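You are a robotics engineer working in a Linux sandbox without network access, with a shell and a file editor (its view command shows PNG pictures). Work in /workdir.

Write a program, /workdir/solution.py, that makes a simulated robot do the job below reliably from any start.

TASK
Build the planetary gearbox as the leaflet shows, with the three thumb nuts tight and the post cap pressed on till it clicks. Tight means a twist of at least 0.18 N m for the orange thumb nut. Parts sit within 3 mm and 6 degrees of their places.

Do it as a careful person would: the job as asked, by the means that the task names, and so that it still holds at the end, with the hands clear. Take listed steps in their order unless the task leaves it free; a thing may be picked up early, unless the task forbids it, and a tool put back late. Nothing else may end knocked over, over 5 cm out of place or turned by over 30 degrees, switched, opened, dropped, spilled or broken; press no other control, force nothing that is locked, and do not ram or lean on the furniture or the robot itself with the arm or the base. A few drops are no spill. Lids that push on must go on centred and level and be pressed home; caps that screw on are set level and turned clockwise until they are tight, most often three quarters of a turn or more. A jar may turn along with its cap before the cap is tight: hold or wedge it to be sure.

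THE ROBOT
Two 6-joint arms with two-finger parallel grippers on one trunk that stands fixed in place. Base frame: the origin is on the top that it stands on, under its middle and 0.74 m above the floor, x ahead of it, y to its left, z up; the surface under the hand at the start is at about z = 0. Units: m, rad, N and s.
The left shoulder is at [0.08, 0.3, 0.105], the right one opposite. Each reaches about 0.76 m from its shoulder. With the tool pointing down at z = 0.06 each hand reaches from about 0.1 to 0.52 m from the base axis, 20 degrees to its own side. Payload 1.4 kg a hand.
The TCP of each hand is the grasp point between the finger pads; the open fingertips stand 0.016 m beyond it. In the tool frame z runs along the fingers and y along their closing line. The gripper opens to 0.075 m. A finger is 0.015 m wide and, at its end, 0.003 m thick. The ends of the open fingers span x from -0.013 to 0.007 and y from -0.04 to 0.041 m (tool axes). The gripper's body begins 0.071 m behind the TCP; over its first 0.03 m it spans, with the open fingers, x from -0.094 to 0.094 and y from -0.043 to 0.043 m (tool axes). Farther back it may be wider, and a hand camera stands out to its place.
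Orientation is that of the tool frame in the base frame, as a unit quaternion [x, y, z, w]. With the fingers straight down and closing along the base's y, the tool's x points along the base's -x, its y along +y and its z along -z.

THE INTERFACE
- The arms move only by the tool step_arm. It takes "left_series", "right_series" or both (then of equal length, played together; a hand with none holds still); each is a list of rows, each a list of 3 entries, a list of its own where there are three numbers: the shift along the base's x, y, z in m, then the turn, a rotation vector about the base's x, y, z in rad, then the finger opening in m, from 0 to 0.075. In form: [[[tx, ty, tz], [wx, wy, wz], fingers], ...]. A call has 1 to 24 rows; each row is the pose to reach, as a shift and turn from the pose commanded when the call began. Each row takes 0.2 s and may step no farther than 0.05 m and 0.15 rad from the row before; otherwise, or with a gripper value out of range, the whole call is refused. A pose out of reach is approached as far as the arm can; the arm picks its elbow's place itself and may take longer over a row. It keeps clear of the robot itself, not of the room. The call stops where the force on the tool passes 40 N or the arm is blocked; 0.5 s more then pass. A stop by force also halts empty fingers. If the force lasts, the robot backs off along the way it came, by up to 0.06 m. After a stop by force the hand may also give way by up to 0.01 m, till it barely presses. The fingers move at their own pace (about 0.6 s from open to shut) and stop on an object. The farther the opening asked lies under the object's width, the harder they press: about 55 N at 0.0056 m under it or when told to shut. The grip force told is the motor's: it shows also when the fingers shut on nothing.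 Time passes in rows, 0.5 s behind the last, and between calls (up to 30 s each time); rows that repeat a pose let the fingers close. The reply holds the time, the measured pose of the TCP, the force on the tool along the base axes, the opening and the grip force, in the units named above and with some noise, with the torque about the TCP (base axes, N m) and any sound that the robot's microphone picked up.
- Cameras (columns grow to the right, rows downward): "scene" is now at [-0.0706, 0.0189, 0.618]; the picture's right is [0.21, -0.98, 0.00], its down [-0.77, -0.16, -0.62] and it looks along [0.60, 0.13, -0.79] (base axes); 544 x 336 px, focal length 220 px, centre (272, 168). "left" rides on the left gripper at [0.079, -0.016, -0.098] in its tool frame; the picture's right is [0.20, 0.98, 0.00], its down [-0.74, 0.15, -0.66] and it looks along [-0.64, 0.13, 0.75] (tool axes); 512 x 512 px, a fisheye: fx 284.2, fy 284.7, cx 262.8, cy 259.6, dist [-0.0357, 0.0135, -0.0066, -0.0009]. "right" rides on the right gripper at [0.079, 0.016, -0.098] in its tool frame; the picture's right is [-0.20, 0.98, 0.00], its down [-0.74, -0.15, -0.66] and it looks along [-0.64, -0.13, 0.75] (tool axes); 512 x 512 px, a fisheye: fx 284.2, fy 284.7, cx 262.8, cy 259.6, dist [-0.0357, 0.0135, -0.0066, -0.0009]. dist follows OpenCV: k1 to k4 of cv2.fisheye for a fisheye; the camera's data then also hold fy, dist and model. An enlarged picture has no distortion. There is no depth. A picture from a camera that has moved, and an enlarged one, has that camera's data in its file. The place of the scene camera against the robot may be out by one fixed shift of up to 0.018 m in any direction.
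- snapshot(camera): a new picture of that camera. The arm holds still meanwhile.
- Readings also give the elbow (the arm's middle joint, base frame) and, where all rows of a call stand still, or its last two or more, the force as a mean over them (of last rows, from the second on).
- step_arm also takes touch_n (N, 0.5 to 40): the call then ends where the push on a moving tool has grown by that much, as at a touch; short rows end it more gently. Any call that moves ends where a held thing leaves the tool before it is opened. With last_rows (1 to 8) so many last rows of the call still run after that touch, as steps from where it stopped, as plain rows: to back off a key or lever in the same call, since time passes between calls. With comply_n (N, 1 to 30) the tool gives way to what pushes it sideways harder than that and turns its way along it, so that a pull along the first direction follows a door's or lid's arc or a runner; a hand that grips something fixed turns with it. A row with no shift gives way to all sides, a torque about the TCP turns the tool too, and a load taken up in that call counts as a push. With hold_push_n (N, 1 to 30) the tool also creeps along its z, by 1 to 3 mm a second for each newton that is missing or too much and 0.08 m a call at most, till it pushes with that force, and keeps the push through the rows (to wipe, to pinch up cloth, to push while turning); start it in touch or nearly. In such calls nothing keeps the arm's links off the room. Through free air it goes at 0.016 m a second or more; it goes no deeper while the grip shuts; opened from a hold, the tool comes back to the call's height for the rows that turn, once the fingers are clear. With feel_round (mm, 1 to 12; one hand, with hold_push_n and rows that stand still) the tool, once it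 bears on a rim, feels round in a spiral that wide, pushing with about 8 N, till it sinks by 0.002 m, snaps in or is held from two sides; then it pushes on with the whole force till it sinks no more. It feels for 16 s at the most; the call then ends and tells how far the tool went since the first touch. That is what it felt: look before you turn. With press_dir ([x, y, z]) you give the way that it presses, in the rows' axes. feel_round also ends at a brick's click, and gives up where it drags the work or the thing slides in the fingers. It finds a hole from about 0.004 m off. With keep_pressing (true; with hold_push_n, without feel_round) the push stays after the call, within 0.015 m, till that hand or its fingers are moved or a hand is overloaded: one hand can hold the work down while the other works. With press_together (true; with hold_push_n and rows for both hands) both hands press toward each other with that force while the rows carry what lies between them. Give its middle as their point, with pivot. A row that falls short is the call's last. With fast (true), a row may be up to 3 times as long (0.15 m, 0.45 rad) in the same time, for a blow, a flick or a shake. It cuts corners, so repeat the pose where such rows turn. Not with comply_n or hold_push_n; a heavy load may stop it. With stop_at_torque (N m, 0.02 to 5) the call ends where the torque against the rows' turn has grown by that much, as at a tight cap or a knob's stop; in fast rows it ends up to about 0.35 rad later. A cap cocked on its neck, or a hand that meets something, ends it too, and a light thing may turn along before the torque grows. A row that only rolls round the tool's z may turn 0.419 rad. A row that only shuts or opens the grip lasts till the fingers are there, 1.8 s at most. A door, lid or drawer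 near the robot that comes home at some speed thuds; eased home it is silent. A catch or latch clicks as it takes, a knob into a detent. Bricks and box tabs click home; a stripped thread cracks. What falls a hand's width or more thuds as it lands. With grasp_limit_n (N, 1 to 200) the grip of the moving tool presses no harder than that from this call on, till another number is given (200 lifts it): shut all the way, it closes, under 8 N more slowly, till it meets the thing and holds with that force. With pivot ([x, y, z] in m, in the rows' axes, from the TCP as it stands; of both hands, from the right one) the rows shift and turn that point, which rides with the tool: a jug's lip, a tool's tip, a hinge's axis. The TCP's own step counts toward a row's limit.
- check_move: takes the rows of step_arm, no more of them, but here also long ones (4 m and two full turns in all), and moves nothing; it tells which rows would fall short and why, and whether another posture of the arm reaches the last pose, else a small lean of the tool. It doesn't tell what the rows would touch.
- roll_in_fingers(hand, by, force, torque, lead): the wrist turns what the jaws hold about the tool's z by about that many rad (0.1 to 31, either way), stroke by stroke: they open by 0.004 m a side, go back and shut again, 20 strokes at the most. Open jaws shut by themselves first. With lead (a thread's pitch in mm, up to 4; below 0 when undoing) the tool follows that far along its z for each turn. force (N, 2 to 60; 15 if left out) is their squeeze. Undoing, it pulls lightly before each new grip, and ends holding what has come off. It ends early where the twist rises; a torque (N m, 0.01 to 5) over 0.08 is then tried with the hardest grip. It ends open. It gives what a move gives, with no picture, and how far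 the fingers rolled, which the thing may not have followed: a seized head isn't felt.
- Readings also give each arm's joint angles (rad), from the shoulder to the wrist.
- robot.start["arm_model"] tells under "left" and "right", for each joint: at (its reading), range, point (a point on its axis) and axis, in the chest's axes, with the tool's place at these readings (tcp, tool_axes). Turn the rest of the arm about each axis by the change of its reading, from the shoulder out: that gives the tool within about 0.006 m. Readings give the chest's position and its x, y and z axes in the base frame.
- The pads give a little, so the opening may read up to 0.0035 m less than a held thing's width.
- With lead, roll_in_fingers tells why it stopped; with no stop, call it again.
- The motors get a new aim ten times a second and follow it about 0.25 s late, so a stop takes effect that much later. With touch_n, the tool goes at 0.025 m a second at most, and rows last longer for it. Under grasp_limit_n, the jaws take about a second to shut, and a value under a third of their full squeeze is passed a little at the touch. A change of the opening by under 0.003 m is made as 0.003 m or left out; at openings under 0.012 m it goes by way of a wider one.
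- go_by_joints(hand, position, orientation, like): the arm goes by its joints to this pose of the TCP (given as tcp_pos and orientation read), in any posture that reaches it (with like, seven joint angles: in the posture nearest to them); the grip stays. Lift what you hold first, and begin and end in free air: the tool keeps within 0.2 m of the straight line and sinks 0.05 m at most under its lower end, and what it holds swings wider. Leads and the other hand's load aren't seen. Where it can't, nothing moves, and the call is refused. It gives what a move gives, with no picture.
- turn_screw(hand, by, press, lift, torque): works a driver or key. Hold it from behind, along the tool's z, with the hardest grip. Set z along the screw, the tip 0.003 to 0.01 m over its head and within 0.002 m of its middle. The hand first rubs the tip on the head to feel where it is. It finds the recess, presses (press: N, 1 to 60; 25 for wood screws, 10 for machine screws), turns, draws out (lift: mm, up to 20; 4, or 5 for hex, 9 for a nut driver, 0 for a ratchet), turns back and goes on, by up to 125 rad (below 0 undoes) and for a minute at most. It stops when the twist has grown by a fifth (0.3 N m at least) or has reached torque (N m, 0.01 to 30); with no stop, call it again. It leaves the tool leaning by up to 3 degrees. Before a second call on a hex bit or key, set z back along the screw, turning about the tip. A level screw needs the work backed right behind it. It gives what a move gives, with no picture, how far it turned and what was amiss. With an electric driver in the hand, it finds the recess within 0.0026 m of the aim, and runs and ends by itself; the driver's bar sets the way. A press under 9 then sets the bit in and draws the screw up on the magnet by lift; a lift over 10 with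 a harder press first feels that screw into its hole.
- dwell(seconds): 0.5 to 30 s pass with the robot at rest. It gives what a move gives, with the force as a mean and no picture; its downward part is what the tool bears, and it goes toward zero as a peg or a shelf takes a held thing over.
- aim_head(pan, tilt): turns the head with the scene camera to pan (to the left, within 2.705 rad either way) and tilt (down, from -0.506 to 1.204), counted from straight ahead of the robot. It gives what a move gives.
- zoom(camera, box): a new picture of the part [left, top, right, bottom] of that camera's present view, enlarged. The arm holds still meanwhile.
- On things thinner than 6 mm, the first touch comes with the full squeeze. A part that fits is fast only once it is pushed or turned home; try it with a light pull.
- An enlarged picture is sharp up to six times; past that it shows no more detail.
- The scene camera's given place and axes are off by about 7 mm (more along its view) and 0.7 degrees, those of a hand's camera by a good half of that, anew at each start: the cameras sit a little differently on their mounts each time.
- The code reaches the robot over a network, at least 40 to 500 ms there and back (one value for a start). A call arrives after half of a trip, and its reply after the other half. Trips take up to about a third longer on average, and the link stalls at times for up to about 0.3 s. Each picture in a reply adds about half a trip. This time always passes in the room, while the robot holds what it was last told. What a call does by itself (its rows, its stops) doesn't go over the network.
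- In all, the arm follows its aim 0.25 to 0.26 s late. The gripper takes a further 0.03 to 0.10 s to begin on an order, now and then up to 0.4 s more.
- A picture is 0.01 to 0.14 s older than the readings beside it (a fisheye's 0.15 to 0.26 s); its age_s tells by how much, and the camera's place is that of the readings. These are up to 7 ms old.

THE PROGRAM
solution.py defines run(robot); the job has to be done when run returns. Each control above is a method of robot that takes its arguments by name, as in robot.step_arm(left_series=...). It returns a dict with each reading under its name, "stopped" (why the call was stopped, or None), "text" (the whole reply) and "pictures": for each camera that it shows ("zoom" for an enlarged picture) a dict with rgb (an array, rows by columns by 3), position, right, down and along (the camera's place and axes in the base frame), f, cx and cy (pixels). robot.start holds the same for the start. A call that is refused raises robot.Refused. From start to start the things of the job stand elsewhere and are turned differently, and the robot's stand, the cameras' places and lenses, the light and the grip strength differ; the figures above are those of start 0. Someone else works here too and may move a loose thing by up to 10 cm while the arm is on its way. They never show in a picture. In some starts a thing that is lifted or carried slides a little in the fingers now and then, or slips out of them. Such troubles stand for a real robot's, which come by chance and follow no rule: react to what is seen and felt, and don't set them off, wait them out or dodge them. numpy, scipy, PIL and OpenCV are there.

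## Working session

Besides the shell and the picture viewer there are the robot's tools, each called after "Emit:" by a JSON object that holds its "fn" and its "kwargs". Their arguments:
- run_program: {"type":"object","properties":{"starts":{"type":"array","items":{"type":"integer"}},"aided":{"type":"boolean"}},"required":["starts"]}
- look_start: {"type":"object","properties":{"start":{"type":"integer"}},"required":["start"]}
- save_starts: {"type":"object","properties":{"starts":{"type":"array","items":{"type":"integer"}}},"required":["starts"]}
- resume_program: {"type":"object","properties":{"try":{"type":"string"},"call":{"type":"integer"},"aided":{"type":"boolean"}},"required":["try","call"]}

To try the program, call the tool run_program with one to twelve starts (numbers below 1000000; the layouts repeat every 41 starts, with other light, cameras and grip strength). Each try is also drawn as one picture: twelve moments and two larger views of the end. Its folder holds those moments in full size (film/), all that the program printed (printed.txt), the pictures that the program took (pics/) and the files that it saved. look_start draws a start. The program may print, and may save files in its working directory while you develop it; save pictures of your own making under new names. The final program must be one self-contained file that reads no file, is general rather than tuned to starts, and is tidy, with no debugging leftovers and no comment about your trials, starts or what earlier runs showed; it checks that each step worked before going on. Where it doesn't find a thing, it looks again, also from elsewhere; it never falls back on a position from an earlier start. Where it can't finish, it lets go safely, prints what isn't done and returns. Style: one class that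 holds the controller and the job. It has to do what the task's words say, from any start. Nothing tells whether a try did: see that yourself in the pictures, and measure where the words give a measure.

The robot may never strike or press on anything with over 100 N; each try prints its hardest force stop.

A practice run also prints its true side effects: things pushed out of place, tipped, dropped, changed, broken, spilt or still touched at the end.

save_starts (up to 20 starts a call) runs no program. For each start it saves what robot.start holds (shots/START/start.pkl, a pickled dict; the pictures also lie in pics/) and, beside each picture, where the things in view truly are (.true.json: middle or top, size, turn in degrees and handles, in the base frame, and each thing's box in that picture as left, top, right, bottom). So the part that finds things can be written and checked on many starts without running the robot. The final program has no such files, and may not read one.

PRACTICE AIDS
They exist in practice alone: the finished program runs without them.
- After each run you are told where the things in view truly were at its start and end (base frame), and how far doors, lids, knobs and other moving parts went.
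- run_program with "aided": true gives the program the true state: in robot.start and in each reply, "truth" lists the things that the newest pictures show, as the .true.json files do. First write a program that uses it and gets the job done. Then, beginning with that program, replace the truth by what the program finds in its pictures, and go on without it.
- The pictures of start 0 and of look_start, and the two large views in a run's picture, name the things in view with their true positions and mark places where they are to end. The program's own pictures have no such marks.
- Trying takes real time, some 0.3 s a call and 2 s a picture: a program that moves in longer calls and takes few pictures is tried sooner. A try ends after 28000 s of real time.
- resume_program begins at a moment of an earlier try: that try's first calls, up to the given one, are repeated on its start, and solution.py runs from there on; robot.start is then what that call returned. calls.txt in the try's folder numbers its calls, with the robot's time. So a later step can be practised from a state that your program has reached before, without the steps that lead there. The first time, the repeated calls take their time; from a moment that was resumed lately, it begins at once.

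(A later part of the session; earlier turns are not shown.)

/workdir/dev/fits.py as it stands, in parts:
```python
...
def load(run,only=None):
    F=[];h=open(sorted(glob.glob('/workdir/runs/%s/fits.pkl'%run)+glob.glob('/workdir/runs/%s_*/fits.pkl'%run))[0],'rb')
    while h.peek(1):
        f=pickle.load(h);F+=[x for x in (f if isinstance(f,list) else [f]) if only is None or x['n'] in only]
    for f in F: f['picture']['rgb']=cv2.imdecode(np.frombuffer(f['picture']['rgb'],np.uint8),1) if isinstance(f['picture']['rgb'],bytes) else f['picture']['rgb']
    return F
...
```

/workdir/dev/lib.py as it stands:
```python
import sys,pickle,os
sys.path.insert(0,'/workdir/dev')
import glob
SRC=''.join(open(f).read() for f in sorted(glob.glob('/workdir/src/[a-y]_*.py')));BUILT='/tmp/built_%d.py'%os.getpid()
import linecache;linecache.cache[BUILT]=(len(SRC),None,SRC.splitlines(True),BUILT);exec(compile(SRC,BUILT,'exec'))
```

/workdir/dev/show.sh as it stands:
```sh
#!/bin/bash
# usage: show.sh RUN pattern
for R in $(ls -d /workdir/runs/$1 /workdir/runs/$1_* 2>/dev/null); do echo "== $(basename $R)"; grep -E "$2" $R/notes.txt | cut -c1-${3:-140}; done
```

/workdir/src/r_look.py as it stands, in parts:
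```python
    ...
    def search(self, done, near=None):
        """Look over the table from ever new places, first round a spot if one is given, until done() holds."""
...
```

```bash
cd /workdir; awk '$1>=2551 && $1<=2700' runs/031_start97/notes.txt | cut -c1-150
```

```text
2551 on pin nut  (291.5 132.0 66.2 y-89.3 t0.1) 0.7503  [0.1 -0.1 0.2|0.0 0.0 -1.5]
2551 CHECKPOINT crank t= 4780 real 7775 cpu 87.31
2551 plan crank left 0.4951 (320.4 187.2 67.5 y-87.8 t0.0)
2554 examine crank  (295.7 5.2 -0.0 y-10.5 t0.0) 0.7928  0.7293
2562 at pick crank [-0.3 -0.2 -0.1|-0.3 -0.8 -0.4]
2563 width crank -0.0017
2567 base base  (321.2 186.6 0.4 y-87.6 t0.0) 0.7209  [0.8 -0.6 0.4|-0.0 -0.0 0.2]
2568 held crank  (322.9 184.0 106.5 y-86.9 t1.3) 0.8541  [-0.0 -0.6 -0.1|0.1 0.3 0.7]
2568 fine base  (321.1 186.5 0.4 y-87.6 t0.0) 0.754  [-0.1 -0.1 0.0|-0.0 -0.0 -0.0]
2568 swing sun  (321.2 186.7 27.3 y-87.5 t0.1) 0.6184  [0.4 0.2 0.0|-0.0 0.0 0.7]
2573 base base  (320.5 186.1 0.4 y-87.8 t0.0) 0.6878  [-0.7 -0.5 0.4|0.0 -0.0 -0.2]
2574 held crank  (322.8 184.9 93.7 y-87.7 t1.4) 0.8449  [0.0 -0.1 -0.0|-0.3 0.2 -0.4]
2574 fine base  (320.5 186.1 0.4 y-87.8 t0.0) 0.6611  [0.0 -0.0 0.0|0.0 -0.0 -0.0]
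2574 swing sun  (320.5 186.1 27.3 y-89.0 t0.0) 0.6257  [-0.1 0.0 -0.0|0.0 0.0 -1.2]
2576 feel 4 0.002209 [0.9 0.2 -1.8|-0.8 0.3 1.0] [1.3, -0.7, -0.4]
2577 feel 2.5 0.002597 [1.1 -0.2 0.1|-0.9 -0.1 0.8] [-0.2, 0.1, -0.3]
2578 feel 0.7 0.00179 [0.0 0.4 1.1|-1.0 -0.4 0.8] [-1.4, 0.8, -0.7]
2579 feel -1.1 -0.0007066 [0.4 0.1 0.4|-0.8 -0.4 0.4] [1.3, -0.4, 0.4]
2580 feel -2.8 -0.001806 [0.6 0.1 1.0|-0.8 -0.4 0.7] [1.1, -0.4, -0.3]
2581 feel -4 -0.004299 [0.2 0.9 -0.3|-0.7 -0.3 0.7] [0.0, 0.0, 0.4]
2582 lower 0.003205 [-0.2 1.6 1.2|-0.6 -0.2 0.9] [0.0, -0.2, 0.0] 0
2583 lower 0.0008049 [0.1 1.8 1.7|-0.7 -0.3 0.9] [-0.2, 0.6, 0.5] 0
2584 lower -9.414e-05 [0.3 1.8 3.2|-0.7 -0.3 0.9] [1.5, -1.0, 9.7] 0
2590 base base  (320.7 186.0 0.4 y-87.8 t0.0) 0.7086  [0.2 -0.1 0.4|-0.0 -0.0 -0.0]
2592 on pin crank  (320.4 185.9 72.8 y-87.0 t0.0) 0.3535  [-0.2 -0.1 4.9|-0.0 0.1 0.9]
2593 SETBACK there is no room for the fingers at the crank
2598 base base  (321.2 186.4 0.1 y-87.7 t0.0) 0.7632  [0.5 0.4 0.1|0.0 -0.0 0.2]
2600 on pin crank  (320.6 185.8 72.8 y-88.2 t0.1) 0.3847  [-0.5 -0.5 5.2|0.1 -0.1 -0.6]
2601 SETBACK there is no room for the fingers at the crank
2606 base base  (321.4 186.8 0.1 y-87.6 t0.0) 0.735  [0.2 0.5 0.1|0.0 -0.0 0.1]
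2608 on pin crank  (321.1 186.4 69.4 y-89.1 t0.1) 0.3923  [-0.3 -0.4 1.8|0.1 -0.1 -1.5]
2608 CHECKPOINT cap t= 4890 real 8046 cpu 92.05
2609 plan cap left 0.5553 (321.4 186.8 76.5 y107.4 t0.0)
2612 examine cap  (490.2 207.5 0.0 y-0.2 t0.0) 0.5773  0.6113
2620 at pick cap [-0.6 -0.2 -0.6|-0.2 0.1 0.1]
2621 width cap -0.0014
2625 base base  (321.1 185.9 0.2 y-87.8 t0.0) 0.6336  [-0.3 -0.9 0.2|0.0 -0.0 -0.2]
2626 held cap  (322.5 186.3 105.2 y107.1 t0.5) 0.7195  [0.9 -0.1 0.3|0.1 0.3 0.0]
2626 fine base  (321.1 185.7 0.2 y-87.8 t0.0) 0.7577  [-0.0 -0.2 -0.0|0.0 -0.0 -0.0]
2631 base base  (320.9 186.4 0.2 y-87.7 t0.0) 0.6499  [-0.2 0.5 0.2|-0.0 -0.0 0.1]
2632 held cap  (320.8 186.5 104.7 y107.0 t0.6) 0.7188  [-0.1 0.0 0.2|-0.0 -0.1 0.0]
2632 fine base  (320.9 186.4 0.2 y-87.7 t0.0) 0.8016  [0.0 0.0 0.0|-0.0 -0.0 0.0]
2634 feel 4 0.002949 [-1.1 0.8 -1.1|-0.3 -0.1 -0.1] [0.4, -0.5, 0.0]
2635 feel 2.5 0.002138 [1.0 0.2 -0.4|-0.5 -0.5 -0.1] [0.2, 0.3, -1.3]
2636 feel 0.7 0.001025 [0.2 -1.5 0.3|-0.4 -0.6 -0.4] [1.1, 0.3, 0.6]
2637 feel -1.1 -0.000679 [0.6 -2.0 0.4|-0.4 -0.7 -0.7] [-1.1, 0.5, -0.5]
2638 feel -2.8 -0.002377 [-0.5 -1.3 0.4|-0.5 -0.5 -0.7] [-1.1, 1.7, -1.1]
2639 lower 0.008326 [-0.3 -0.9 1.6|-0.5 -0.5 -0.6] [0.8, 0.5, 0.8] 0
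2640 lower 0.005728 [-0.3 -0.7 2.0|-0.5 -0.5 -0.6] [0.1, 0.0, 1.0] 0
2641 lower 0.002743 [-0.0 -0.6 2.0|-0.3 -0.3 -0.6] [1.0, -0.8, 7.4] 0
2642 lower 0.002028 [-0.5 -0.6 4.3|-0.5 -0.5 -0.6] [2.5, 0.5, 12.5] 0
2643 lower 0.0005097 [-0.6 -0.3 5.8|-0.6 -0.9 -0.6] [3.6, -0.6, 19.2] 0
2644 lower -0.0007758 [-1.8 0.5 7.5|-0.4 -0.8 -0.5] [3.1, -0.5, 22.7] 0
2645 lower -0.00177 [-2.0 0.9 8.8|-0.4 -0.7 -0.5] [3.3, -1.7, 27.4] 0
2646 lower -0.002576 [-2.3 0.1 9.2|-0.4 -0.7 -0.6] [3.7, -0.4, 29.0] 0
2652 base base  (320.8 186.7 0.1 y-87.6 t0.0) 0.6044  [-0.1 0.3 0.1|0.0 0.0 0.1]
2653 on pin cap  (320.7 186.7 79.3 y-87.0 t0.1) 0.6908  [-0.1 -0.1 2.8|0.1 -0.1 0.5]
2661 at pick cap [0.1 -0.0 -1.2|0.1 -0.8 0.5]
2662 width cap -0.001
2664 lower 0.002833 [0.6 0.3 1.0|0.0 -0.3 0.1] [1.7, -0.7, 2.9] 0
2665 lower 0.002212 [0.5 0.2 3.4|-0.1 -0.6 0.2] [1.4, -1.7, 10.2] 0
2666 lower 0.001601 [0.3 0.6 5.8|-0.1 -0.7 0.1] [1.0, -0.2, 17.5] 0
2667 lower 0.0009861 [0.1 0.3 8.1|-0.2 -0.8 -0.0] [0.2, -0.1, 24.8] 0
2668 lower -0.0007997 [-1.5 -0.3 8.9|-0.2 -0.5 -0.3] [-0.1, 1.5, 24.2] 0
2669 lower -0.002197 [-1.9 0.4 9.2|-0.0 -0.6 -0.2] [-0.1, -0.4, 26.6] 0
2675 base base  (321.1 186.5 0.2 y-87.7 t0.0) 0.561  [0.3 -0.3 0.2|0.0 -0.0 -0.1]
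2676 on pin cap  (321.0 186.5 79.3 y-87.7 t0.1) 0.6821  [-0.1 0.0 2.6|0.1 -0.0 -0.1]
2684 at pick cap [0.3 0.3 0.2|-0.1 -0.2 -0.0]
2685 width cap -0.001
2687 lower 0.002895 [-0.3 0.1 1.1|0.1 -0.2 -0.1] [3.0, -0.6, 0.3] 0
2688 lower 0.001776 [-0.4 0.6 3.0|-0.1 -0.3 -0.0] [0.6, 0.4, 10.7] 0
2689 lower 0.001292 [-0.4 -0.0 5.5|-0.0 -0.1 -0.1] [0.3, -0.2, 16.6] 0
2690 lower 0.000787 [-0.5 0.5 8.0|-0.1 -0.1 -0.1] [0.3, -1.3, 23.3] 0
2691 lower -0.0008063 [-2.4 1.1 9.0|-0.2 0.1 -0.1] [0.9, 0.0, 26.0] 0
2692 lower -0.001715 [-2.5 0.7 9.7|-0.2 0.0 -0.1] [1.4, 0.6, 26.6] 0
2698 base base  (321.0 186.7 0.2 y-87.8 t0.0) 0.5577  [-0.0 0.2 0.2|0.0 -0.0 -0.1]
2699 on pin cap  (321.0 186.5 79.2 y-87.7 t0.1) 0.6633  [-0.0 -0.2 2.5|0.1 -0.1 0.1]
```

```bash
cd /workdir; cat dev/rec.py dev/fits.py; python - <<'E'
import pickle
L=pickle.load(open('runs/031_start97/log.pkl','rb'))
import re
for i,(fn,kw,r) in enumerate(L):
    t=r.get('text','')
    if re.search('click|sound|thud|crack|snap',t): print(i,fn,re.findall('.*(?:click|sound|thud|crack|snap).*',t))
print(L[2645][2]['text'])
print(L[2650][2].keys())
print(L[2653][2].get('truth'))
E
```

```text
import pickle
class Rec:
    """records all calls of the robot"""
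    def __init__(s,robot): s.robot=robot;s.start=robot.start;s.Refused=robot.Refused;s.log=[('start',{},robot.start)];s.tag=None;s.t=0
    def __getattr__(s,fn):
        def f(**kw):
            r=getattr(s.robot,fn)(**kw);s.t=r.get('t',s.t)
            s.log.append((fn,{} if fn=='check_move' else dict(kw,tag=s.tag),{k:v for k,v in r.items() if k!='pictures'}));return r
        return f
exec(open('/workdir/dev/lib.py').read())
from mont import monta
def load(run,only=None):
    F=[];h=open(sorted(glob.glob('/workdir/runs/%s/fits.pkl'%run)+glob.glob('/workdir/runs/%s_*/fits.pkl'%run))[0],'rb')
    while h.peek(1):
        f=pickle.load(h);F+=[x for x in (f if isinstance(f,list) else [f]) if only is None or x['n'] in only]
    for f in F: f['picture']['rgb']=cv2.imdecode(np.frombuffer(f['picture']['rgb'],np.uint8),1) if isinstance(f['picture']['rgb'],bytes) else f['picture']['rgb']
    return F
K=make_kinds();G=make_gripper()
def others_of(f): return [(G.blockers[n] if isinstance(n,int) else K[n].model,p) for n,p in f['others']]
def draw(f,frame=None,im=None,col=(255,0,255)):
    v=make_view(f['picture'],f['cam']);m=K[f['kind']].model;frame=f['frame'] if frame is None else frame
    im=np.uint8(255*(f['picture']['rgb']/255.)**0.75) if im is None else im
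    idx,_=visible_edges(v,m,frame,others_of(f),350)
    for x,y in np.rint(pixels_of(v,apply(frame,m.points[idx]))).astype(int): im[y:y+2,x:x+2]=col
    return im
if __name__=='__main__':
    F=load(sys.argv[1],list(map(int,sys.argv[2].split(','))));ims=[];lab=[]
    for n in map(int,sys.argv[2].split(',')):
        fs=[f for f in F if f['n']==n];im=None
        for f,c in zip(fs,[(255,0,255),(0,255,0),(255,255,0)]): im=draw(f,im=im,col=c)
        ims.append(im[::-1,::-1]);lab.append('%d '%n+' '.join('%s %.2f'%(f['what'],f['conf']) for f in fs))
    monta(ims,cols=int(sys.argv[3]) if len(sys.argv)>3 else 3,labels=lab,scale=float(sys.argv[4]) if len(sys.argv)>4 else 1)
2643 step_arm ['heard: snap']
t: 4973.7
left_tcp_pos: [0.3221, 0.1849, 0.0937]
left_orientation: [0.088, 0.996, -0.008, 0.016]
left_wrist_force: [3.3, -1.7, 27.4]
left_moment: [0.22, 0.14, -0.01]
left_width: 0.0186
left_finger_force: 59.3
left_joint angles: [0.379, 0.19, 0.0, 1.735, 1.18, 1.564, 0.202]
left_elbow: [0.1251, 0.274, 0.364]
right_tcp_pos: [0.3619, -0.3033, 0.4594]
right_orientation: [0.0, 0.733, -0.007, 0.68]
right_wrist_force: [0.2, -0.4, -0.4]
right_moment: [0.0, -0.01, 0.02]
right_width: 0.0749
right_finger_force: 0.1
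right_joint angles: [-0.009, -0.497, 0.0, 1.487, 0.658, 1.574, -0.01]
right_elbow: [-0.0459, -0.2989, 0.3371]
left joints allow a turn about the tool's z of: [2.269, -1.92]
chest position: [0.0001, 0.0, 0.1049]
chest axes: [[1.0, 0.0, 0.0003], [0.0, 1.0, 0.0002], [-0.0003, -0.0002, 1.0]]
head pan, tilt: [0.4, 1.049]
dict_keys(['stopped', 'text', 't', 'left_tcp_pos', 'left_orientation', 'left_wrist_force', 'left_mean force', 'left_moment', 'left_width', 'left_finger_force', 'left_joint angles', 'left_elbow', 'right_tcp_pos', 'right_orientation', 'right_wrist_force', 'right_mean force', 'right_moment', 'right_width', 'right_finger_force', 'right_joint angles', 'right_elbow', "left joints allow a turn about the tool's z of", 'chest position', 'chest axes', 'head pan, tilt', 'truth'])
[{'name': 'gearbox base', 'centre': [0.333, 0.186, 0.045], 'size': [0.14, 0.134, 0.089], 'yaw': -88.0, 'tilt': 0, 'foot_top_z': [0.0, 0.089]}, {'name': 'sealed bearing', 'centre': [0.324, 0.186, 0.015], 'size': [0.03, 0.03, 0.009], 'yaw': 146.0, 'tilt': 0, 'foot_top_z': [0.01, 0.019]}, {'name': 'planet carrier', 'centre': [0.327, 0.193, 0.035], 'size': [0.068, 0.061, 0.031], 'yaw': 153.0, 'tilt': 0, 'foot_top_z': [0.019, 0.05]}, {'name': 'ring gear', 'centre': [0.332, 0.186, 0.034], 'size': [0.124, 0.126, 0.048], 'yaw': -88.0, 'tilt': 0, 'foot_top_z': [0.01, 0.058]}, {'name': 'planet gear', 'centre': [0.294, 0.185, 0.041], 'size': [0.034, 0.034, 0.027], 'yaw': -87.0, 'tilt': 0, 'foot_top_z': [0.027, 0.054]}, {'name': 'planet gear', 'centre': [0.338, 0.213, 0.041], 'size': [0.034, 0.034, 0.027], 'yaw': -178.0, 'tilt': 0, 'foot_top_z': [0.027, 0.054]}, {'name': 'planet gear', 'centre': [0.34, 0.161, 0.041], 'size': [0.034, 0.034, 0.027], 'yaw': 34.0, 'tilt': 0, 'foot_top_z': [0.027, 0.054]}, {'name':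 'sun gear', 'centre': [0.324, 0.186, 0.052], 'size': [0.033, 0.033, 0.05], 'yaw': -88.0, 'tilt': 0, 'foot_top_z': [0.027, 0.077]}, {'name': 'three-armed cover', 'centre': [0.339, 0.187, 0.062], 'size': [0.126, 0.112, 0.008], 'yaw': -88.0, 'tilt': 0, 'foot_top_z': [0.058, 0.066]}, {'name': 'hand crank', 'centre': [0.325, 0.171, 0.086], 'size': [0.058, 0.031, 0.036], 'yaw': -88.0, 'tilt': 3, 'foot_top_z': [0.066, 0.105]}, {'name': 'orange thumb nut', 'centre': [0.386, 0.188, 0.074], 'size': [0.025, 0.024, 0.016], 'yaw': 55.0, 'tilt': 0, 'foot_top_z': [0.066, 0.082]}, {'name': 'orange thumb nut', 'centre': [0.291, 0.238, 0.074], 'size': [0.025, 0.024, 0.016], 'yaw': -3.0, 'tilt': 0, 'foot_top_z': [0.066, 0.082]}, {'name': 'orange thumb nut', 'centre': [0.295, 0.131, 0.074], 'size': [0.025, 0.024, 0.016], 'yaw': 14.0, 'tilt': 0, 'foot_top_z': [0.066, 0.082]}, {'name': 'post cap', 'centre': [0.324, 0.186, 0.087], 'size': [0.02, 0.02, 0.015], 'yaw': -25.0, 'tilt': 0, 'foot_top_z': [0.079, 0.094]}, {'name': 'leaflet', 'centre': [0.662, 0.216, 0.133], 'size': [0.42, 0.193, 0.265], 'yaw': -87.0, 'tilt': 0, 'foot_top_z': [0.0, 0.265]}, {'name': 'plug-in relay', 'centre': [0.345, -0.298, 0.019], 'size': [0.015, 0.019, 0.023], 'yaw': -90.0, 'tilt': 0, 'foot_top_z': [0.007, 0.03]}]
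```

```bash
cd /workdir; awk '$1>=1532 && $1<=1600' runs/031_start97/notes.txt | cut -c1-150; awk '$1>=1960 && $1<=2004' runs/031_start97/notes.txt | cut -c1-150
```

```text
1532 on pin cover  (321.4 184.5 57.9 y-86.4 t0.1) 0.8122  [0.1 -0.1 -0.1|0.0 0.0 -0.5]
1532 CHECKPOINT nut t= 2003 real 2566 cpu 49.13
1532 plan nut left 0.1881 (383.4 189.2 66.0 y4.1 t0.0)
1535 examine nut  (407.8 39.0 -0.0 y17.0 t0.0) 0.7581  0.736
1543 at pick nut [-0.7 0.4 -2.3|0.1 0.1 0.3]
1544 width nut -0.0019
1548 base base  (321.4 183.9 0.3 y-85.9 t0.0) 0.7856  [0.0 -0.8 0.3|-0.0 -0.0 -0.0]
1549 held nut  (385.3 188.0 107.0 y6.2 t0.2) 0.7975  [1.9 -1.1 0.1|-0.2 -0.1 2.1]
1549 fine base  (321.3 184.1 0.3 y-85.9 t0.0) 0.6626  [-0.1 0.2 -0.0|-0.0 0.0 0.0]
1554 base base  (321.4 184.5 0.4 y-85.8 t0.0) 0.7547  [0.0 0.6 0.4|0.0 -0.0 0.1]
1555 held nut  (382.8 189.3 94.8 y6.6 t0.2) 0.8197  [-0.2 0.1 0.2|-0.1 0.1 0.1]
1555 fine base  (321.5 184.7 0.4 y-85.8 t0.0) 0.62  [0.1 0.1 0.0|-0.0 -0.0 0.0]
1557 feel 4 0.004741 [0.9 -0.1 0.7|-0.2 -0.2 0.3] [-1.0, 0.6, 0.0]
1558 feel 2.5 0.002234 [1.9 -1.8 -0.3|-0.1 -0.3 0.1] [2.7, 0.0, -0.1]
1559 feel 0.7 0.0006423 [1.7 0.4 -0.1|0.0 -0.8 0.4] [0.7, -0.8, 0.3]
1560 feel -1.1 0.0002253 [1.1 -0.9 1.3|-0.2 -0.8 0.2] [2.9, -0.1, 6.6]
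1561 feel -2.8 -0.0002647 [1.7 0.4 2.5|-0.1 -0.9 0.4] [-2.8, -0.4, 4.9]
1562 feel -4 -0.0005699 [1.5 0.3 3.4|-0.2 -0.9 0.2] [-2.0, 0.4, 7.5]
1562 jam 0.01143
1567 base base  (321.4 184.5 0.4 y-85.8 t0.0) 0.7704  [-0.0 0.0 0.4|0.0 -0.0 -0.0]
1568 held nut  (381.5 188.0 94.7 y7.0 t0.2) 0.8299  [-0.2 0.0 0.1|0.1 0.2 0.4]
1568 fine base  (321.3 184.6 0.4 y-85.8 t0.0) 0.6294  [-0.0 0.1 -0.0|-0.0 -0.0 -0.0]
1570 feel 4 0.004545 [1.2 -0.1 0.5|-0.0 -0.1 0.4] [-2.8, 0.9, -1.1]
1571 feel 2.5 0.00245 [0.6 0.5 -0.1|0.0 0.1 0.5] [-0.8, -0.6, -1.0]
1572 feel 0.7 0.0004566 [2.7 0.8 -0.2|0.3 -0.6 0.5] [1.1, -0.5, -0.6]
1573 feel -1.1 -4.931e-05 [2.4 1.3 1.1|0.2 -0.7 0.5] [-1.4, -0.3, 3.5]
1574 feel -2.8 -0.0004551 [2.1 1.4 2.3|0.2 -0.9 0.4] [-0.7, 0.7, 9.1]
1575 feel -4 -0.0005643 [1.8 0.2 3.4|0.1 -0.8 0.4] [-2.1, 0.6, 8.4]
1575 jam 0.01144
1580 base base  (321.4 184.7 0.3 y-85.9 t0.1) 0.7566  [0.1 0.1 0.3|0.0 -0.1 -0.0]
1581 held nut  (382.8 189.0 94.6 y7.2 t0.2) 0.8395  [-0.1 0.0 0.1|-0.0 0.0 0.5]
1581 fine base  (321.5 184.7 0.3 y-85.9 t0.1) 0.6249  [0.0 0.1 -0.0|0.0 -0.0 -0.0]
1583 feel 4 0.004731 [0.5 -1.0 0.7|0.2 -0.1 -0.4] [1.3, -0.7, 0.7]
1584 feel 2.5 0.002341 [-0.5 0.7 -0.2|0.2 0.0 -0.3] [0.6, -0.3, -0.2]
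1585 feel 0.7 0.001154 [0.6 0.9 0.5|0.5 -0.1 -0.4] [1.5, -0.8, 0.5]
1586 feel -1.1 0.0002196 [3.0 -0.0 1.3|0.0 -0.9 -0.9] [0.0, 0.0, 4.6]
1587 feel -2.8 3.172e-05 [2.9 0.2 2.8|0.3 -0.8 -0.7] [2.5, -0.5, 9.2]
1588 feel -4 -0.0002787 [2.9 0.2 3.7|0.1 -1.0 -0.8] [-0.3, 1.0, 9.0]
1588 jam 0.01172
1593 base base  (321.5 185.1 0.3 y-85.7 t0.0) 0.7682  [0.0 0.4 0.3|0.0 -0.0 0.1]
1594 held nut  (383.6 189.7 95.2 y8.1 t0.2) 0.8494  [-0.0 0.0 0.0|0.0 0.0 0.5]
1594 fine base  (321.4 185.2 0.3 y-85.7 t0.0) 0.6255  [-0.0 0.1 -0.0|-0.0 0.0 0.0]
1596 feel 4 0.003104 [0.3 -0.4 -0.9|0.0 0.1 0.3] [-0.5, 0.0, -0.6]
1597 feel 2.5 0.001699 [-1.3 -0.4 -0.8|-0.0 0.1 0.4] [2.4, -0.9, -0.1]
1598 feel 0.7 0.0005926 [2.8 0.1 -0.1|0.0 -0.8 0.5] [0.7, -1.4, 1.2]
1599 feel -1.1 0.0001814 [3.2 -0.4 1.3|-0.2 -0.8 0.9] [1.7, -0.5, 4.2]
1600 feel -2.8 0.0003821 [3.1 -1.2 3.2|-0.0 -0.9 0.8] [2.8, 0.3, 6.9]
1961 base base  (320.6 183.6 0.4 y-85.9 t0.0) 0.7191  [-0.2 -0.9 0.4|-0.0 -0.0 -0.1]
1962 held nut  (383.1 188.6 94.5 y79.2 t0.5) 0.7969  [-0.0 0.2 0.2|0.2 -0.0 0.0]
1962 fine base  (320.6 183.5 0.4 y-85.9 t0.0) 0.6286  [-0.0 -0.1 0.0|-0.0 0.0 -0.0]
1964 feel 4 0.002457 [-1.0 1.1 -1.5|0.1 -0.3 -0.3] [2.2, -0.2, 0.8]
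1965 feel 2.5 0.001549 [0.6 -0.3 -1.0|-0.0 -0.4 -0.5] [0.8, -0.5, 0.3]
1966 feel 0.7 0.0005385 [1.9 -0.5 -0.2|-0.2 -0.8 -0.4] [-0.1, 0.0, 0.5]
1967 feel -1.1 0.0001301 [3.5 -1.3 1.2|-0.4 -1.1 -0.8] [-0.2, 1.0, 1.2]
1968 feel -2.8 -0.000281 [2.6 -1.9 2.5|-0.5 -1.1 -0.8] [1.4, -0.7, 8.5]
1969 feel -4 -0.0003783 [2.6 -1.4 3.6|-0.5 -1.2 -0.9] [0.8, 0.0, 7.4]
1969 jam 0.01162
1974 base base  (320.7 183.8 0.5 y-85.8 t0.0) 0.7271  [0.1 0.2 0.5|-0.0 -0.0 0.0]
1975 held nut  (382.5 188.7 94.2 y79.7 t0.2) 0.8034  [0.0 0.1 0.2|0.1 0.0 0.2]
1975 fine base  (320.8 183.8 0.5 y-85.8 t0.0) 0.6305  [0.1 -0.0 0.0|-0.0 0.0 -0.0]
1977 feel 4 0.003946 [0.3 -1.0 -0.1|0.0 -0.3 0.0] [-1.0, 0.6, -0.8]
1978 feel 2.5 0.001057 [-0.2 0.3 -1.4|0.1 -0.0 0.2] [0.0, -0.5, -0.2]
1979 feel 0.7 0.001348 [0.1 0.4 0.6|-0.0 -0.5 0.3] [-1.2, 0.9, -1.4]
1980 feel -1.1 0.0007359 [1.6 -1.4 1.8|-0.1 -0.8 0.2] [-2.2, 1.3, -0.9]
1981 feel -2.8 -6.462e-05 [1.4 -1.8 2.7|-0.0 -0.8 0.4] [0.3, 0.2, 5.1]
1982 feel -4 -0.0001725 [2.0 -1.7 3.8|-0.2 -0.9 0.4] [-2.1, 1.0, 2.3]
1982 jam 0.01183
1987 base base  (320.4 183.5 0.4 y-85.9 t0.0) 0.7259  [-0.3 -0.3 0.4|-0.0 -0.0 -0.1]
1988 held nut  (383.6 187.5 94.3 y79.3 t0.6) 0.803  [-0.0 0.0 0.1|0.0 -0.0 0.2]
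1988 fine base  (320.3 183.5 0.4 y-85.9 t0.0) 0.6453  [-0.0 -0.0 0.0|-0.0 0.0 0.0]
1990 feel 4 0.003179 [0.3 0.5 -0.8|0.1 -0.2 -0.4] [-1.7, 0.4, -1.5]
1991 feel 2.5 0.002165 [0.3 -0.4 -0.3|-0.1 -0.4 -0.6] [0.9, 0.4, 0.5]
1992 feel 0.7 0.001569 [-0.4 0.5 0.9|-0.1 -0.4 -0.5] [1.1, -1.2, 0.6]
1993 feel -1.1 -0.001034 [-0.5 0.1 0.1|0.0 -0.6 -1.0] [1.9, -0.1, -0.4]
1994 feel -2.8 -0.003819 [-0.0 0.2 -1.0|0.3 -0.5 -0.9] [2.0, 0.0, 0.1]
1995 lower 0.00728 [-0.1 0.2 1.1|0.3 -0.5 -0.9] [1.3, -1.3, 1.3] 0
1996 lower 0.005568 [0.1 1.1 2.4|-0.1 -0.7 -0.7] [5.5, -1.5, 10.3] 0
1997 lower 0.005257 [-0.1 0.6 3.8|-0.2 -0.9 -0.9] [-1.7, 1.1, 6.7] 0
2003 base base  (320.5 183.7 0.1 y-85.9 t0.0) 0.6364  [0.1 0.2 0.1|-0.0 -0.0 0.0]
2004 on pin nut  (382.4 188.3 72.4 y-75.4 t0.1) 0.7452  [-0.1 0.1 6.3|-0.0 0.0 10.5]
2004 stroke left 8.029 3.84 0.225
```

```bash
cd /workdir; dev/show.sh 031_start88 '.' 150 | awk '$1>=60' | head -90; cat src/d_fit.py
```

```text
== 031_start88
61 examine crank  (165.4 -198.5 -0.0 y158.0 t0.0) 0.7806  0.7403
62 examine sun  (168.3 -101.8 0.0 y67.4 t0.0) 0.7087  0.4629
63 examine cover  (364.9 -226.5 -0.0 y43.3 t0.0) 0.7613  0.7015
64 examine nut  (236.9 -95.4 -0.0 y15.4 t0.0) 0.7213  0.7996
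70 examine planet  (249.8 237.7 0.0 y2.9 t0.0) 0.5953  0.3628
71 examine planet  (277.2 318.5 0.0 y16.8 t0.0) 0.6042  0.4321
85 examine nut  (148.8 -326.3 0.0 y21.2 t0.0) 0.7497  0.7413
85 CHECKPOINT bearing t= 121.1 real 108.8 cpu 7.881
157 plan bearing left 0.7006 (276.9 40.6 10.0 y-106.0 t0.0)
161 examine bearing  (147.4 215.8 -0.0 y-0.8 t0.0) 0.7362  0.7819
170 at pick bearing [-0.2 0.3 0.2|0.1 0.5 -0.2]
171 width bearing -0.0014
176 base base  (278.0 42.6 -0.1 y-75.9 t0.0) 0.8765  [1.1 2.0 -0.1|0.0 0.0 0.1]
177 held bearing  (278.4 41.1 108.5 y-106.0 t1.2) 0.7109  [-0.3 0.1 0.2|-1.3 0.0 -0.0]
177 fine base  (278.1 42.7 -0.1 y-75.9 t0.0) 0.7755  [0.1 0.1 -0.0|0.0 0.0 0.0]
182 base base  (279.0 43.6 0.3 y-75.7 t0.0) 0.8708  [1.0 1.0 0.3|0.0 -0.0 0.2]
183 held bearing  (276.6 44.8 104.3 y-106.4 t0.5) 0.7001  [-0.0 -0.0 0.0|-0.4 0.1 0.0]
183 fine base  (278.9 43.7 0.3 y-75.7 t0.0) 0.762  [-0.1 0.1 0.0|0.0 0.0 0.0]
185 feel 4 0.002938 [-0.1 0.7 -1.1|0.5 0.4 -0.1] [0.9, -0.9, 0.2]
186 feel 2.5 0.002337 [-0.4 0.6 -0.2|0.5 0.4 -0.2] [-0.5, 0.8, -0.6]
187 feel 0.7 -0.0002575 [0.2 0.4 -1.0|0.5 0.3 -0.2] [1.6, -2.0, 0.4]
188 feel -1.1 -0.0003524 [3.4 -0.8 0.7|0.1 -0.6 -0.4] [-1.1, 1.8, -0.4]
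189 feel -2.8 -0.0006538 [2.1 -1.5 2.1|0.2 -0.6 -0.6] [0.1, -0.5, 4.5]
190 feel -4 -0.0007413 [3.3 -0.6 3.3|0.2 -0.7 -0.5] [-0.7, -0.7, 4.7]
190 jam 0.07826
195 base base  (278.7 43.3 0.5 y-75.7 t0.0) 0.8529  [-0.3 -0.3 0.5|0.0 -0.0 -0.1]
196 held bearing  (278.3 43.2 103.1 y-106.8 t0.3) 0.7065  [0.0 -0.1 -0.0|-0.2 0.0 -0.1]
196 fine base  (278.7 43.3 0.5 y-75.7 t0.0) 0.7263  [-0.0 -0.0 0.0|0.0 0.0 0.0]
198 feel 4 0.002545 [-0.3 -0.2 -1.5|-0.2 0.5 -0.1] [-0.5, 0.2, -1.3]
199 feel 2.5 0.00204 [0.2 -0.1 -0.5|-0.3 0.4 -0.1] [0.7, -2.9, 0.3]
200 feel 0.7 0.001128 [0.1 -0.5 0.4|-0.4 0.3 -0.1] [-0.1, -2.5, -0.2]
201 feel -1.1 -0.0002253 [1.1 -1.4 0.9|-0.6 -0.1 -0.5] [0.8, -1.5, 1.3]
202 feel -2.8 -0.0009265 [1.2 -2.0 1.9|-0.9 0.1 -0.2] [-1.6, 2.2, 0.5]
203 feel -4 -0.0009323 [1.9 -1.3 3.1|-0.9 -0.2 -0.3] [-0.6, 1.9, 0.9]
203 jam 0.07807
208 base base  (279.1 43.3 0.5 y-75.7 t0.0) 0.8596  [0.5 -0.0 0.5|0.0 0.0 0.1]
209 held bearing  (279.0 43.3 105.3 y-107.0 t0.2) 0.6966  [-0.0 -0.0 0.0|-0.3 0.1 0.0]
209 fine base  (279.1 43.2 0.5 y-75.7 t0.0) 0.679  [-0.0 -0.1 0.0|-0.0 0.0 0.0]
211 feel 4 0.003554 [0.1 -0.1 -0.4|-0.4 0.3 -0.1] [1.3, -2.1, -0.1]
212 feel 2.5 0.001673 [0.5 0.0 -0.8|-0.3 0.3 -0.0] [0.3, -0.8, -1.0]
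213 feel 0.7 0.001454 [0.1 -0.5 0.8|-0.4 0.3 -0.2] [-0.2, 1.2, -1.3]
214 feel -1.1 -0.000407 [1.6 -1.9 0.7|-0.7 -0.3 -0.4] [2.2, -2.7, 2.9]
215 feel -2.8 -0.0008246 [1.6 -1.8 2.0|-0.9 -0.4 -0.5] [0.2, -3.5, 7.2]
216 feel -4 -0.001203 [1.3 -1.6 2.8|-0.7 -0.3 -0.5] [-0.2, -0.3, 4.6]
216 jam 0.0778
221 base base  (278.6 43.4 0.4 y-75.7 t0.0) 0.873  [-0.5 0.2 0.4|0.0 0.0 0.0]
222 held bearing  (278.3 42.5 103.8 y-106.5 t0.1) 0.7044  [-0.0 -0.0 -0.1|-0.1 -0.0 0.0]
222 fine base  (278.6 43.4 0.4 y-75.7 t0.0) 0.7253  [-0.0 -0.1 0.0|0.0 0.0 0.0]
224 feel 4 0.002422 [-0.2 0.2 -1.6|-0.1 0.2 0.5] [-1.2, 0.8, -1.0]
225 feel 2.5 0.001814 [-0.3 -0.0 -0.7|-0.2 0.1 0.6] [-0.6, 0.3, -1.3]
226 feel 0.7 0.001188 [0.2 -0.8 0.5|-0.4 -0.0 0.6] [-0.2, 2.0, -0.6]
227 feel -1.1 -0.0003508 [1.3 -1.5 0.7|-0.7 -0.6 1.2] [2.7, -2.1, 1.7]
228 feel -2.8 -0.0006856 [2.1 -3.0 2.1|-1.1 -0.3 0.9] [1.1, -1.3, 3.7]
229 feel -4 -0.00126 [1.8 -1.6 2.7|-0.8 -0.5 1.0] [1.0, -1.9, 6.9]
229 jam 0.07774
234 base base  (278.6 43.5 0.2 y-75.8 t0.0) 0.868  [-0.0 0.0 0.2|0.0 0.0 -0.1]
235 held bearing  (278.1 42.6 103.6 y-106.9 t0.0) 0.7051  [-0.0 -0.0 0.0|-0.2 0.0 0.1]
235 fine base  (278.6 43.6 0.2 y-75.7 t0.0) 0.7579  [-0.0 0.1 -0.0|0.0 0.0 0.0]
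237 feel 4 0.003968 [0.5 -0.2 -0.0|-0.3 0.1 -0.2] [-0.5, -0.3, 0.0]
238 feel 2.5 0.001601 [-0.8 0.5 -0.9|-0.1 0.3 -0.2] [-1.6, 0.3, -1.7]
239 feel 0.7 0.0009727 [0.4 -0.6 0.3|-0.3 0.1 -0.2] [-1.2, 2.0, -1.4]
240 feel -1.1 -0.0005441 [0.6 -0.6 0.6|-0.5 -0.0 -0.4] [-1.3, 1.5, -1.7]
241 feel -2.8 -0.002413 [-0.0 -0.1 0.4|-0.3 0.1 -0.3] [-0.1, -0.7, -0.6]
242 lower 0.07308 [0.3 0.4 3.9|-0.4 -0.1 -0.4] [-0.1, -3.2, 10.4] 0
243 lower 0.07086 [0.5 0.7 7.9|-0.5 -0.5 -0.4] [-1.5, -2.6, 16.2] 0
244 lower 0.06926 [0.4 0.8 8.5|-0.4 -0.7 -0.5] [-1.7, -3.1, 19.6] 0
245 lower 0.06747 [0.5 0.7 8.3|-0.4 -0.7 -0.5] [-1.2, -3.1, 20.3] 0
246 lower 0.06607 [0.3 0.6 8.7|-0.4 -0.7 -0.7] [-1.3, -3.3, 19.9] 0
248 lower 0.0654 [0.5 0.7 7.8|-0.2 -0.3 -0.7] [-1.1, -3.5, 19.2] 0
249 lower 0.0642 [0.5 0.5 8.9|-0.3 -0.4 -0.7] [-2.2, -3.8, 19.9] 0
249 jam 0.0642
250 SETBACK the bearing does not go onto its pin
257 held bearing  (206.1 146.5 74.6 y-92.2 t17.6) 0.3503  [-0.8 -3.4 8.8|-6.7 0.9 -3.1]
258 SETBACK left arm: stopped in row 8 (left hand): the force on the tool passed its limit at 48 N (the readings are from after the stop); the command
264 held bearing  (302.5 182.1 57.4 y-87.1 t6.3) 0.3915  [-0.4 1.3 4.5|-1.3 3.8 -3.6]
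265 SETBACK left arm: stopped in row 9 (left hand): the force on the tool passed its limit at 48 N (the readings are from after the stop); the command
272 held bearing  (204.3 171.6 54.6 y-32.0 t3.1) 0.5376  [1.1 -0.9 1.8|3.7 -1.0 2.3]
273 SETBACK left arm: stopped in row 8 (left hand): the force on the tool passed its limit at 57 N (the readings are from after the stop); the command
279 held bearing  (184.3 226.6 51.6 y3.6 t1.5) 0.5437  [0.2 0.2 0.1|1.3 1.6 -0.0]
280 SETBACK left arm: stopped in row 7 (left hand): the force on the tool passed its limit at 62 N (the readings are from after the stop); the command
289 held bearing  (173.6 213.1 54.1 y81.7 t7.3) 0.5896  [-0.0 0.2 -0.3|5.0 1.2 2.1]
290 SETBACK left arm: stopped in row 8 (left hand): the force on the tool passed its limit at 49 N (the readings are from after the stop); the command
298 held bearing  (184.8 204.9 52.0 y92.0 t3.1) 0.5534  [-0.3 1.4 1.8|-1.1 0.1 0.1]
299 SETBACK left arm: stopped in row 7 (left hand): the force on the tool passed its limit at 49 N (the readings are from after the stop); the command
308 held bearing  (219.9 190.8 54.7 y-19.6 t1.1) 0.5827  [1.0 -0.4 1.3|-1.3 2.5 -0.2]
309 SETBACK left arm: stopped in row 7 (left hand): the force on the tool passed its limit at 66 N (the readings are from after the stop); the command
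317 held bearing  (189.8 180.3 54.0 y-70.6 t5.3) 0.5872  [-0.6 0.7 1.0|-2.5 -2.7 -5.6]
318 SETBACK left arm: stopped in row 8 (left hand): the force on the tool passed its limit at 60 N (the readings are from after the stop); the command
328 held bearing  (181.4 250.1 53.2 y68.0 t3.1) 0.5298  [-0.1 0.8 0.3|0.1 0.6 -0.1]

# ---------------------------------------------------------------- fitting a model to pictures
# A view is a picture with the pose of its camera; a body is a model with a pose.

def make_view(picture, frame):
    shades = np.sqrt(picture['rgb'].astype(np.float32) + 8)
    red, green, blue = cv2.split(shades)
    tones = cv2.merge([(red + green + blue) / 3, 1.3 * (red - green), 1.3 * ((red + green) / 2 - blue)])
    return SimpleNamespace(picture=picture, frame=frame, tones=tones, size=np.array(tones.shape[1::-1]), blurs={})


def blurred(view, sigma):
    if sigma not in view.blurs:
        view.blurs[sigma] = cv2.GaussianBlur(view.tones, (0, 0), sigma)
    return view.blurs[sigma]


def pixels_of(view, points):
    return project(view.picture, apply(inverse(view.frame), points))


def in_view(view, points, margin=4):
    local = apply(inverse(view.frame), points)
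    pixels = project(view.picture, local)
    return (local[..., 2] > 0.02) & np.all((pixels > margin) & (pixels < view.size - margin), -1)


def unhidden(view, points, bodies):
    free = np.ones(len(points), bool)
    for model, frame in bodies:
        back = inverse(frame)
        free[free] = ~hidden_by(model, apply(back, points[free]), apply(back, view.frame[:3, 3]))
    return free


def visible_edges(view, model, frame, others=(), most=900):
    """Indices of the model's edge samples that show in the view, and which of them lie on its outline."""
    sight = apply(inverse(frame), view.frame[:3, 3]) - model.points
    first, second = np.sum(model.first * sight, 1) > 0, np.sum(model.second * sight, 1) > 0
    index = np.flatnonzero((first != second) | (model.crease & first))
    index = index[in_view(view, apply(frame, model.points[index]))]
    index = index[np.linspace(0, len(index) - 1, min(len(index), 2 * most)).astype(int)]
    lifted = model.points[index] + 0.3 * MM * unit(model.first[index] + model.second[index])
    index = index[unhidden(view, apply(frame, lifted), [(model, frame), *others])]
    index = index[np.linspace(0, len(index) - 1, min(len(index), most)).astype(int)]
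    return index, first[index] != second[index]


def edge_lines(view, model, frame, index):
    """Points, pixels and unit normals in the picture of some edge samples."""
    points = apply(frame, model.points[index])
    pixels = pixels_of(view, points)
    along = unit(pixels_of(view, points + 0.1 * MM * model.along[index] @ frame[:3, :3].T) - pixels)
    return points, pixels, along[:, ::-1] * [1, -1]


def find_edges(view, pixels, normals, reach):
    """For each line, the offset along its normal to the likeliest edge within reach pixels, and its weight."""
    stride = max(1.0, reach / 6)
    image = blurred(view, round(0.8 * stride, 1))
    offsets = np.arange(-8, 9) * stride * 0.75
    across = pixels[:, None] + normals[:, None] * offsets[:, None]
    aside = normals[:, None, ::-1] * [1, -1] * 1.5 * stride
    profile = sum(sample(image, across + k * aside) for k in (-1, 0, 1)) / 3
    slope = np.linalg.norm(profile[:, 2:] - profile[:, :-2], axis=2)
    before, middle, after = slope[:, :-2], slope[:, 1:-1], slope[:, 2:]
    shift = 0.5 * (after - before) / np.maximum(2 * middle - before - after, 1e-6)
    where = offsets[2:-2] + np.clip(shift, -0.5, 0.5) * stride * 0.75
    strength = ((middle >= before) & (middle > after)) * middle ** 2 / (middle ** 2 + 0.35 ** 2)
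    best = np.argmax(strength * np.exp(-2 * (where / reach) ** 2), 1)
    rows = np.arange(len(pixels))
    return where[rows, best], strength[rows, best]


def slide(view, model, frames, others, reach, axes=np.eye(3)[:2]):
    """Try some poses at all shifts along two axes. Returns the pose that has the most edges on the picture's edges."""
    steps = np.arange(-reach, reach + 1e-6, max(0.6 * MM, reach / 20))
    shifts = np.stack(np.meshgrid(steps, steps), -1).reshape(-1, 2) @ axes
    middle = apply(frames[0], model.points.mean(0))
    moves = pixels_of(view, middle + shifts) - pixels_of(view, middle)
    sigma = round(float(np.clip(0.45 * np.linalg.norm(moves[1] - moves[0]), 1, 4)), 1)
    x, y = (cv2.Sobel(blurred(view, sigma), -1, *order) * sigma / 4 for order in ((1, 0), (0, 1)))
    xx, xy, yy = (x * x).sum(2), (x * y).sum(2), (y * y).sum(2)
    field = cv2.merge([xx - yy, 2 * xy]) / (xx + yy + 0.3 ** 2)[..., None]
    best = (-np.inf, frames[0])
    for frame in frames:
        index, _ = visible_edges(view, model, frame, others, 260)
        if len(index) >= 10:
            _, pixels, normals = edge_lines(view, model, frame, index)
            doubled = polar(1, 2 * np.arctan2(normals[:, 1], normals[:, 0]))
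            scores = np.einsum('spk,pk->s', sample(field, pixels + moves[:, None]), doubled) / (len(index) + 20)
            best = max(best, (scores.max(), pose(shifts[np.argmax(scores)]) @ frame), key=lambda option: option[0])
    return best


def fit_pose(views, model, frame, doubt, others=(), reaches=(12, 8, 5, 3, 2, 2), prior=None):
    """Refine a pose by the edges in the views. doubt holds the six deviations of the prior pose.

    Returns the pose and the share of the model's edges that the pictures confirm."""
    prior = frame if prior is None else prior
    firmness = 1 / np.maximum(np.asarray(doubt, float), 1e-6) ** 2
    confirmed = 0.0
    for stage, reach in enumerate(reaches):
        if stage % 2 == 0:
            chosen = [visible_edges(view, model, frame, others) for view in views]
        for _ in range(2):
            matrix, vector = np.diag(firmness), firmness * difference(prior, frame)
            hits = []
            for view, (index, outline) in zip(views, chosen):
                if len(index) < 10:
                    continue
                points, pixels, normals = edge_lines(view, model, frame, index)
                offset, strength = find_edges(view, pixels, normals, reach)
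                slopes = np.stack([np.sum((pixels_of(view, points + 1e-5 * axis) - pixels) * normals, 1) / 1e-5
                                   for axis in np.eye(3)], 1)
                jacobian = np.c_[slopes, np.cross(points - frame[:3, 3], slopes)]
                weight = strength * np.where(outline, 1, 0.6) / (1 + (offset / (0.35 * reach)) ** 2) ** 2
                weight = weight * 0.4 / reach ** 2
                matrix = matrix + jacobian.T @ (jacobian * weight[:, None])
                vector = vector + jacobian.T @ (weight * offset)
                hits.append(strength * (np.abs(offset) < 1.5))
            frame = nudged(frame, np.linalg.solve(matrix, vector))
            confirmed = np.concatenate(hits).mean() if hits else 0.0
    return frame, confirmed
```

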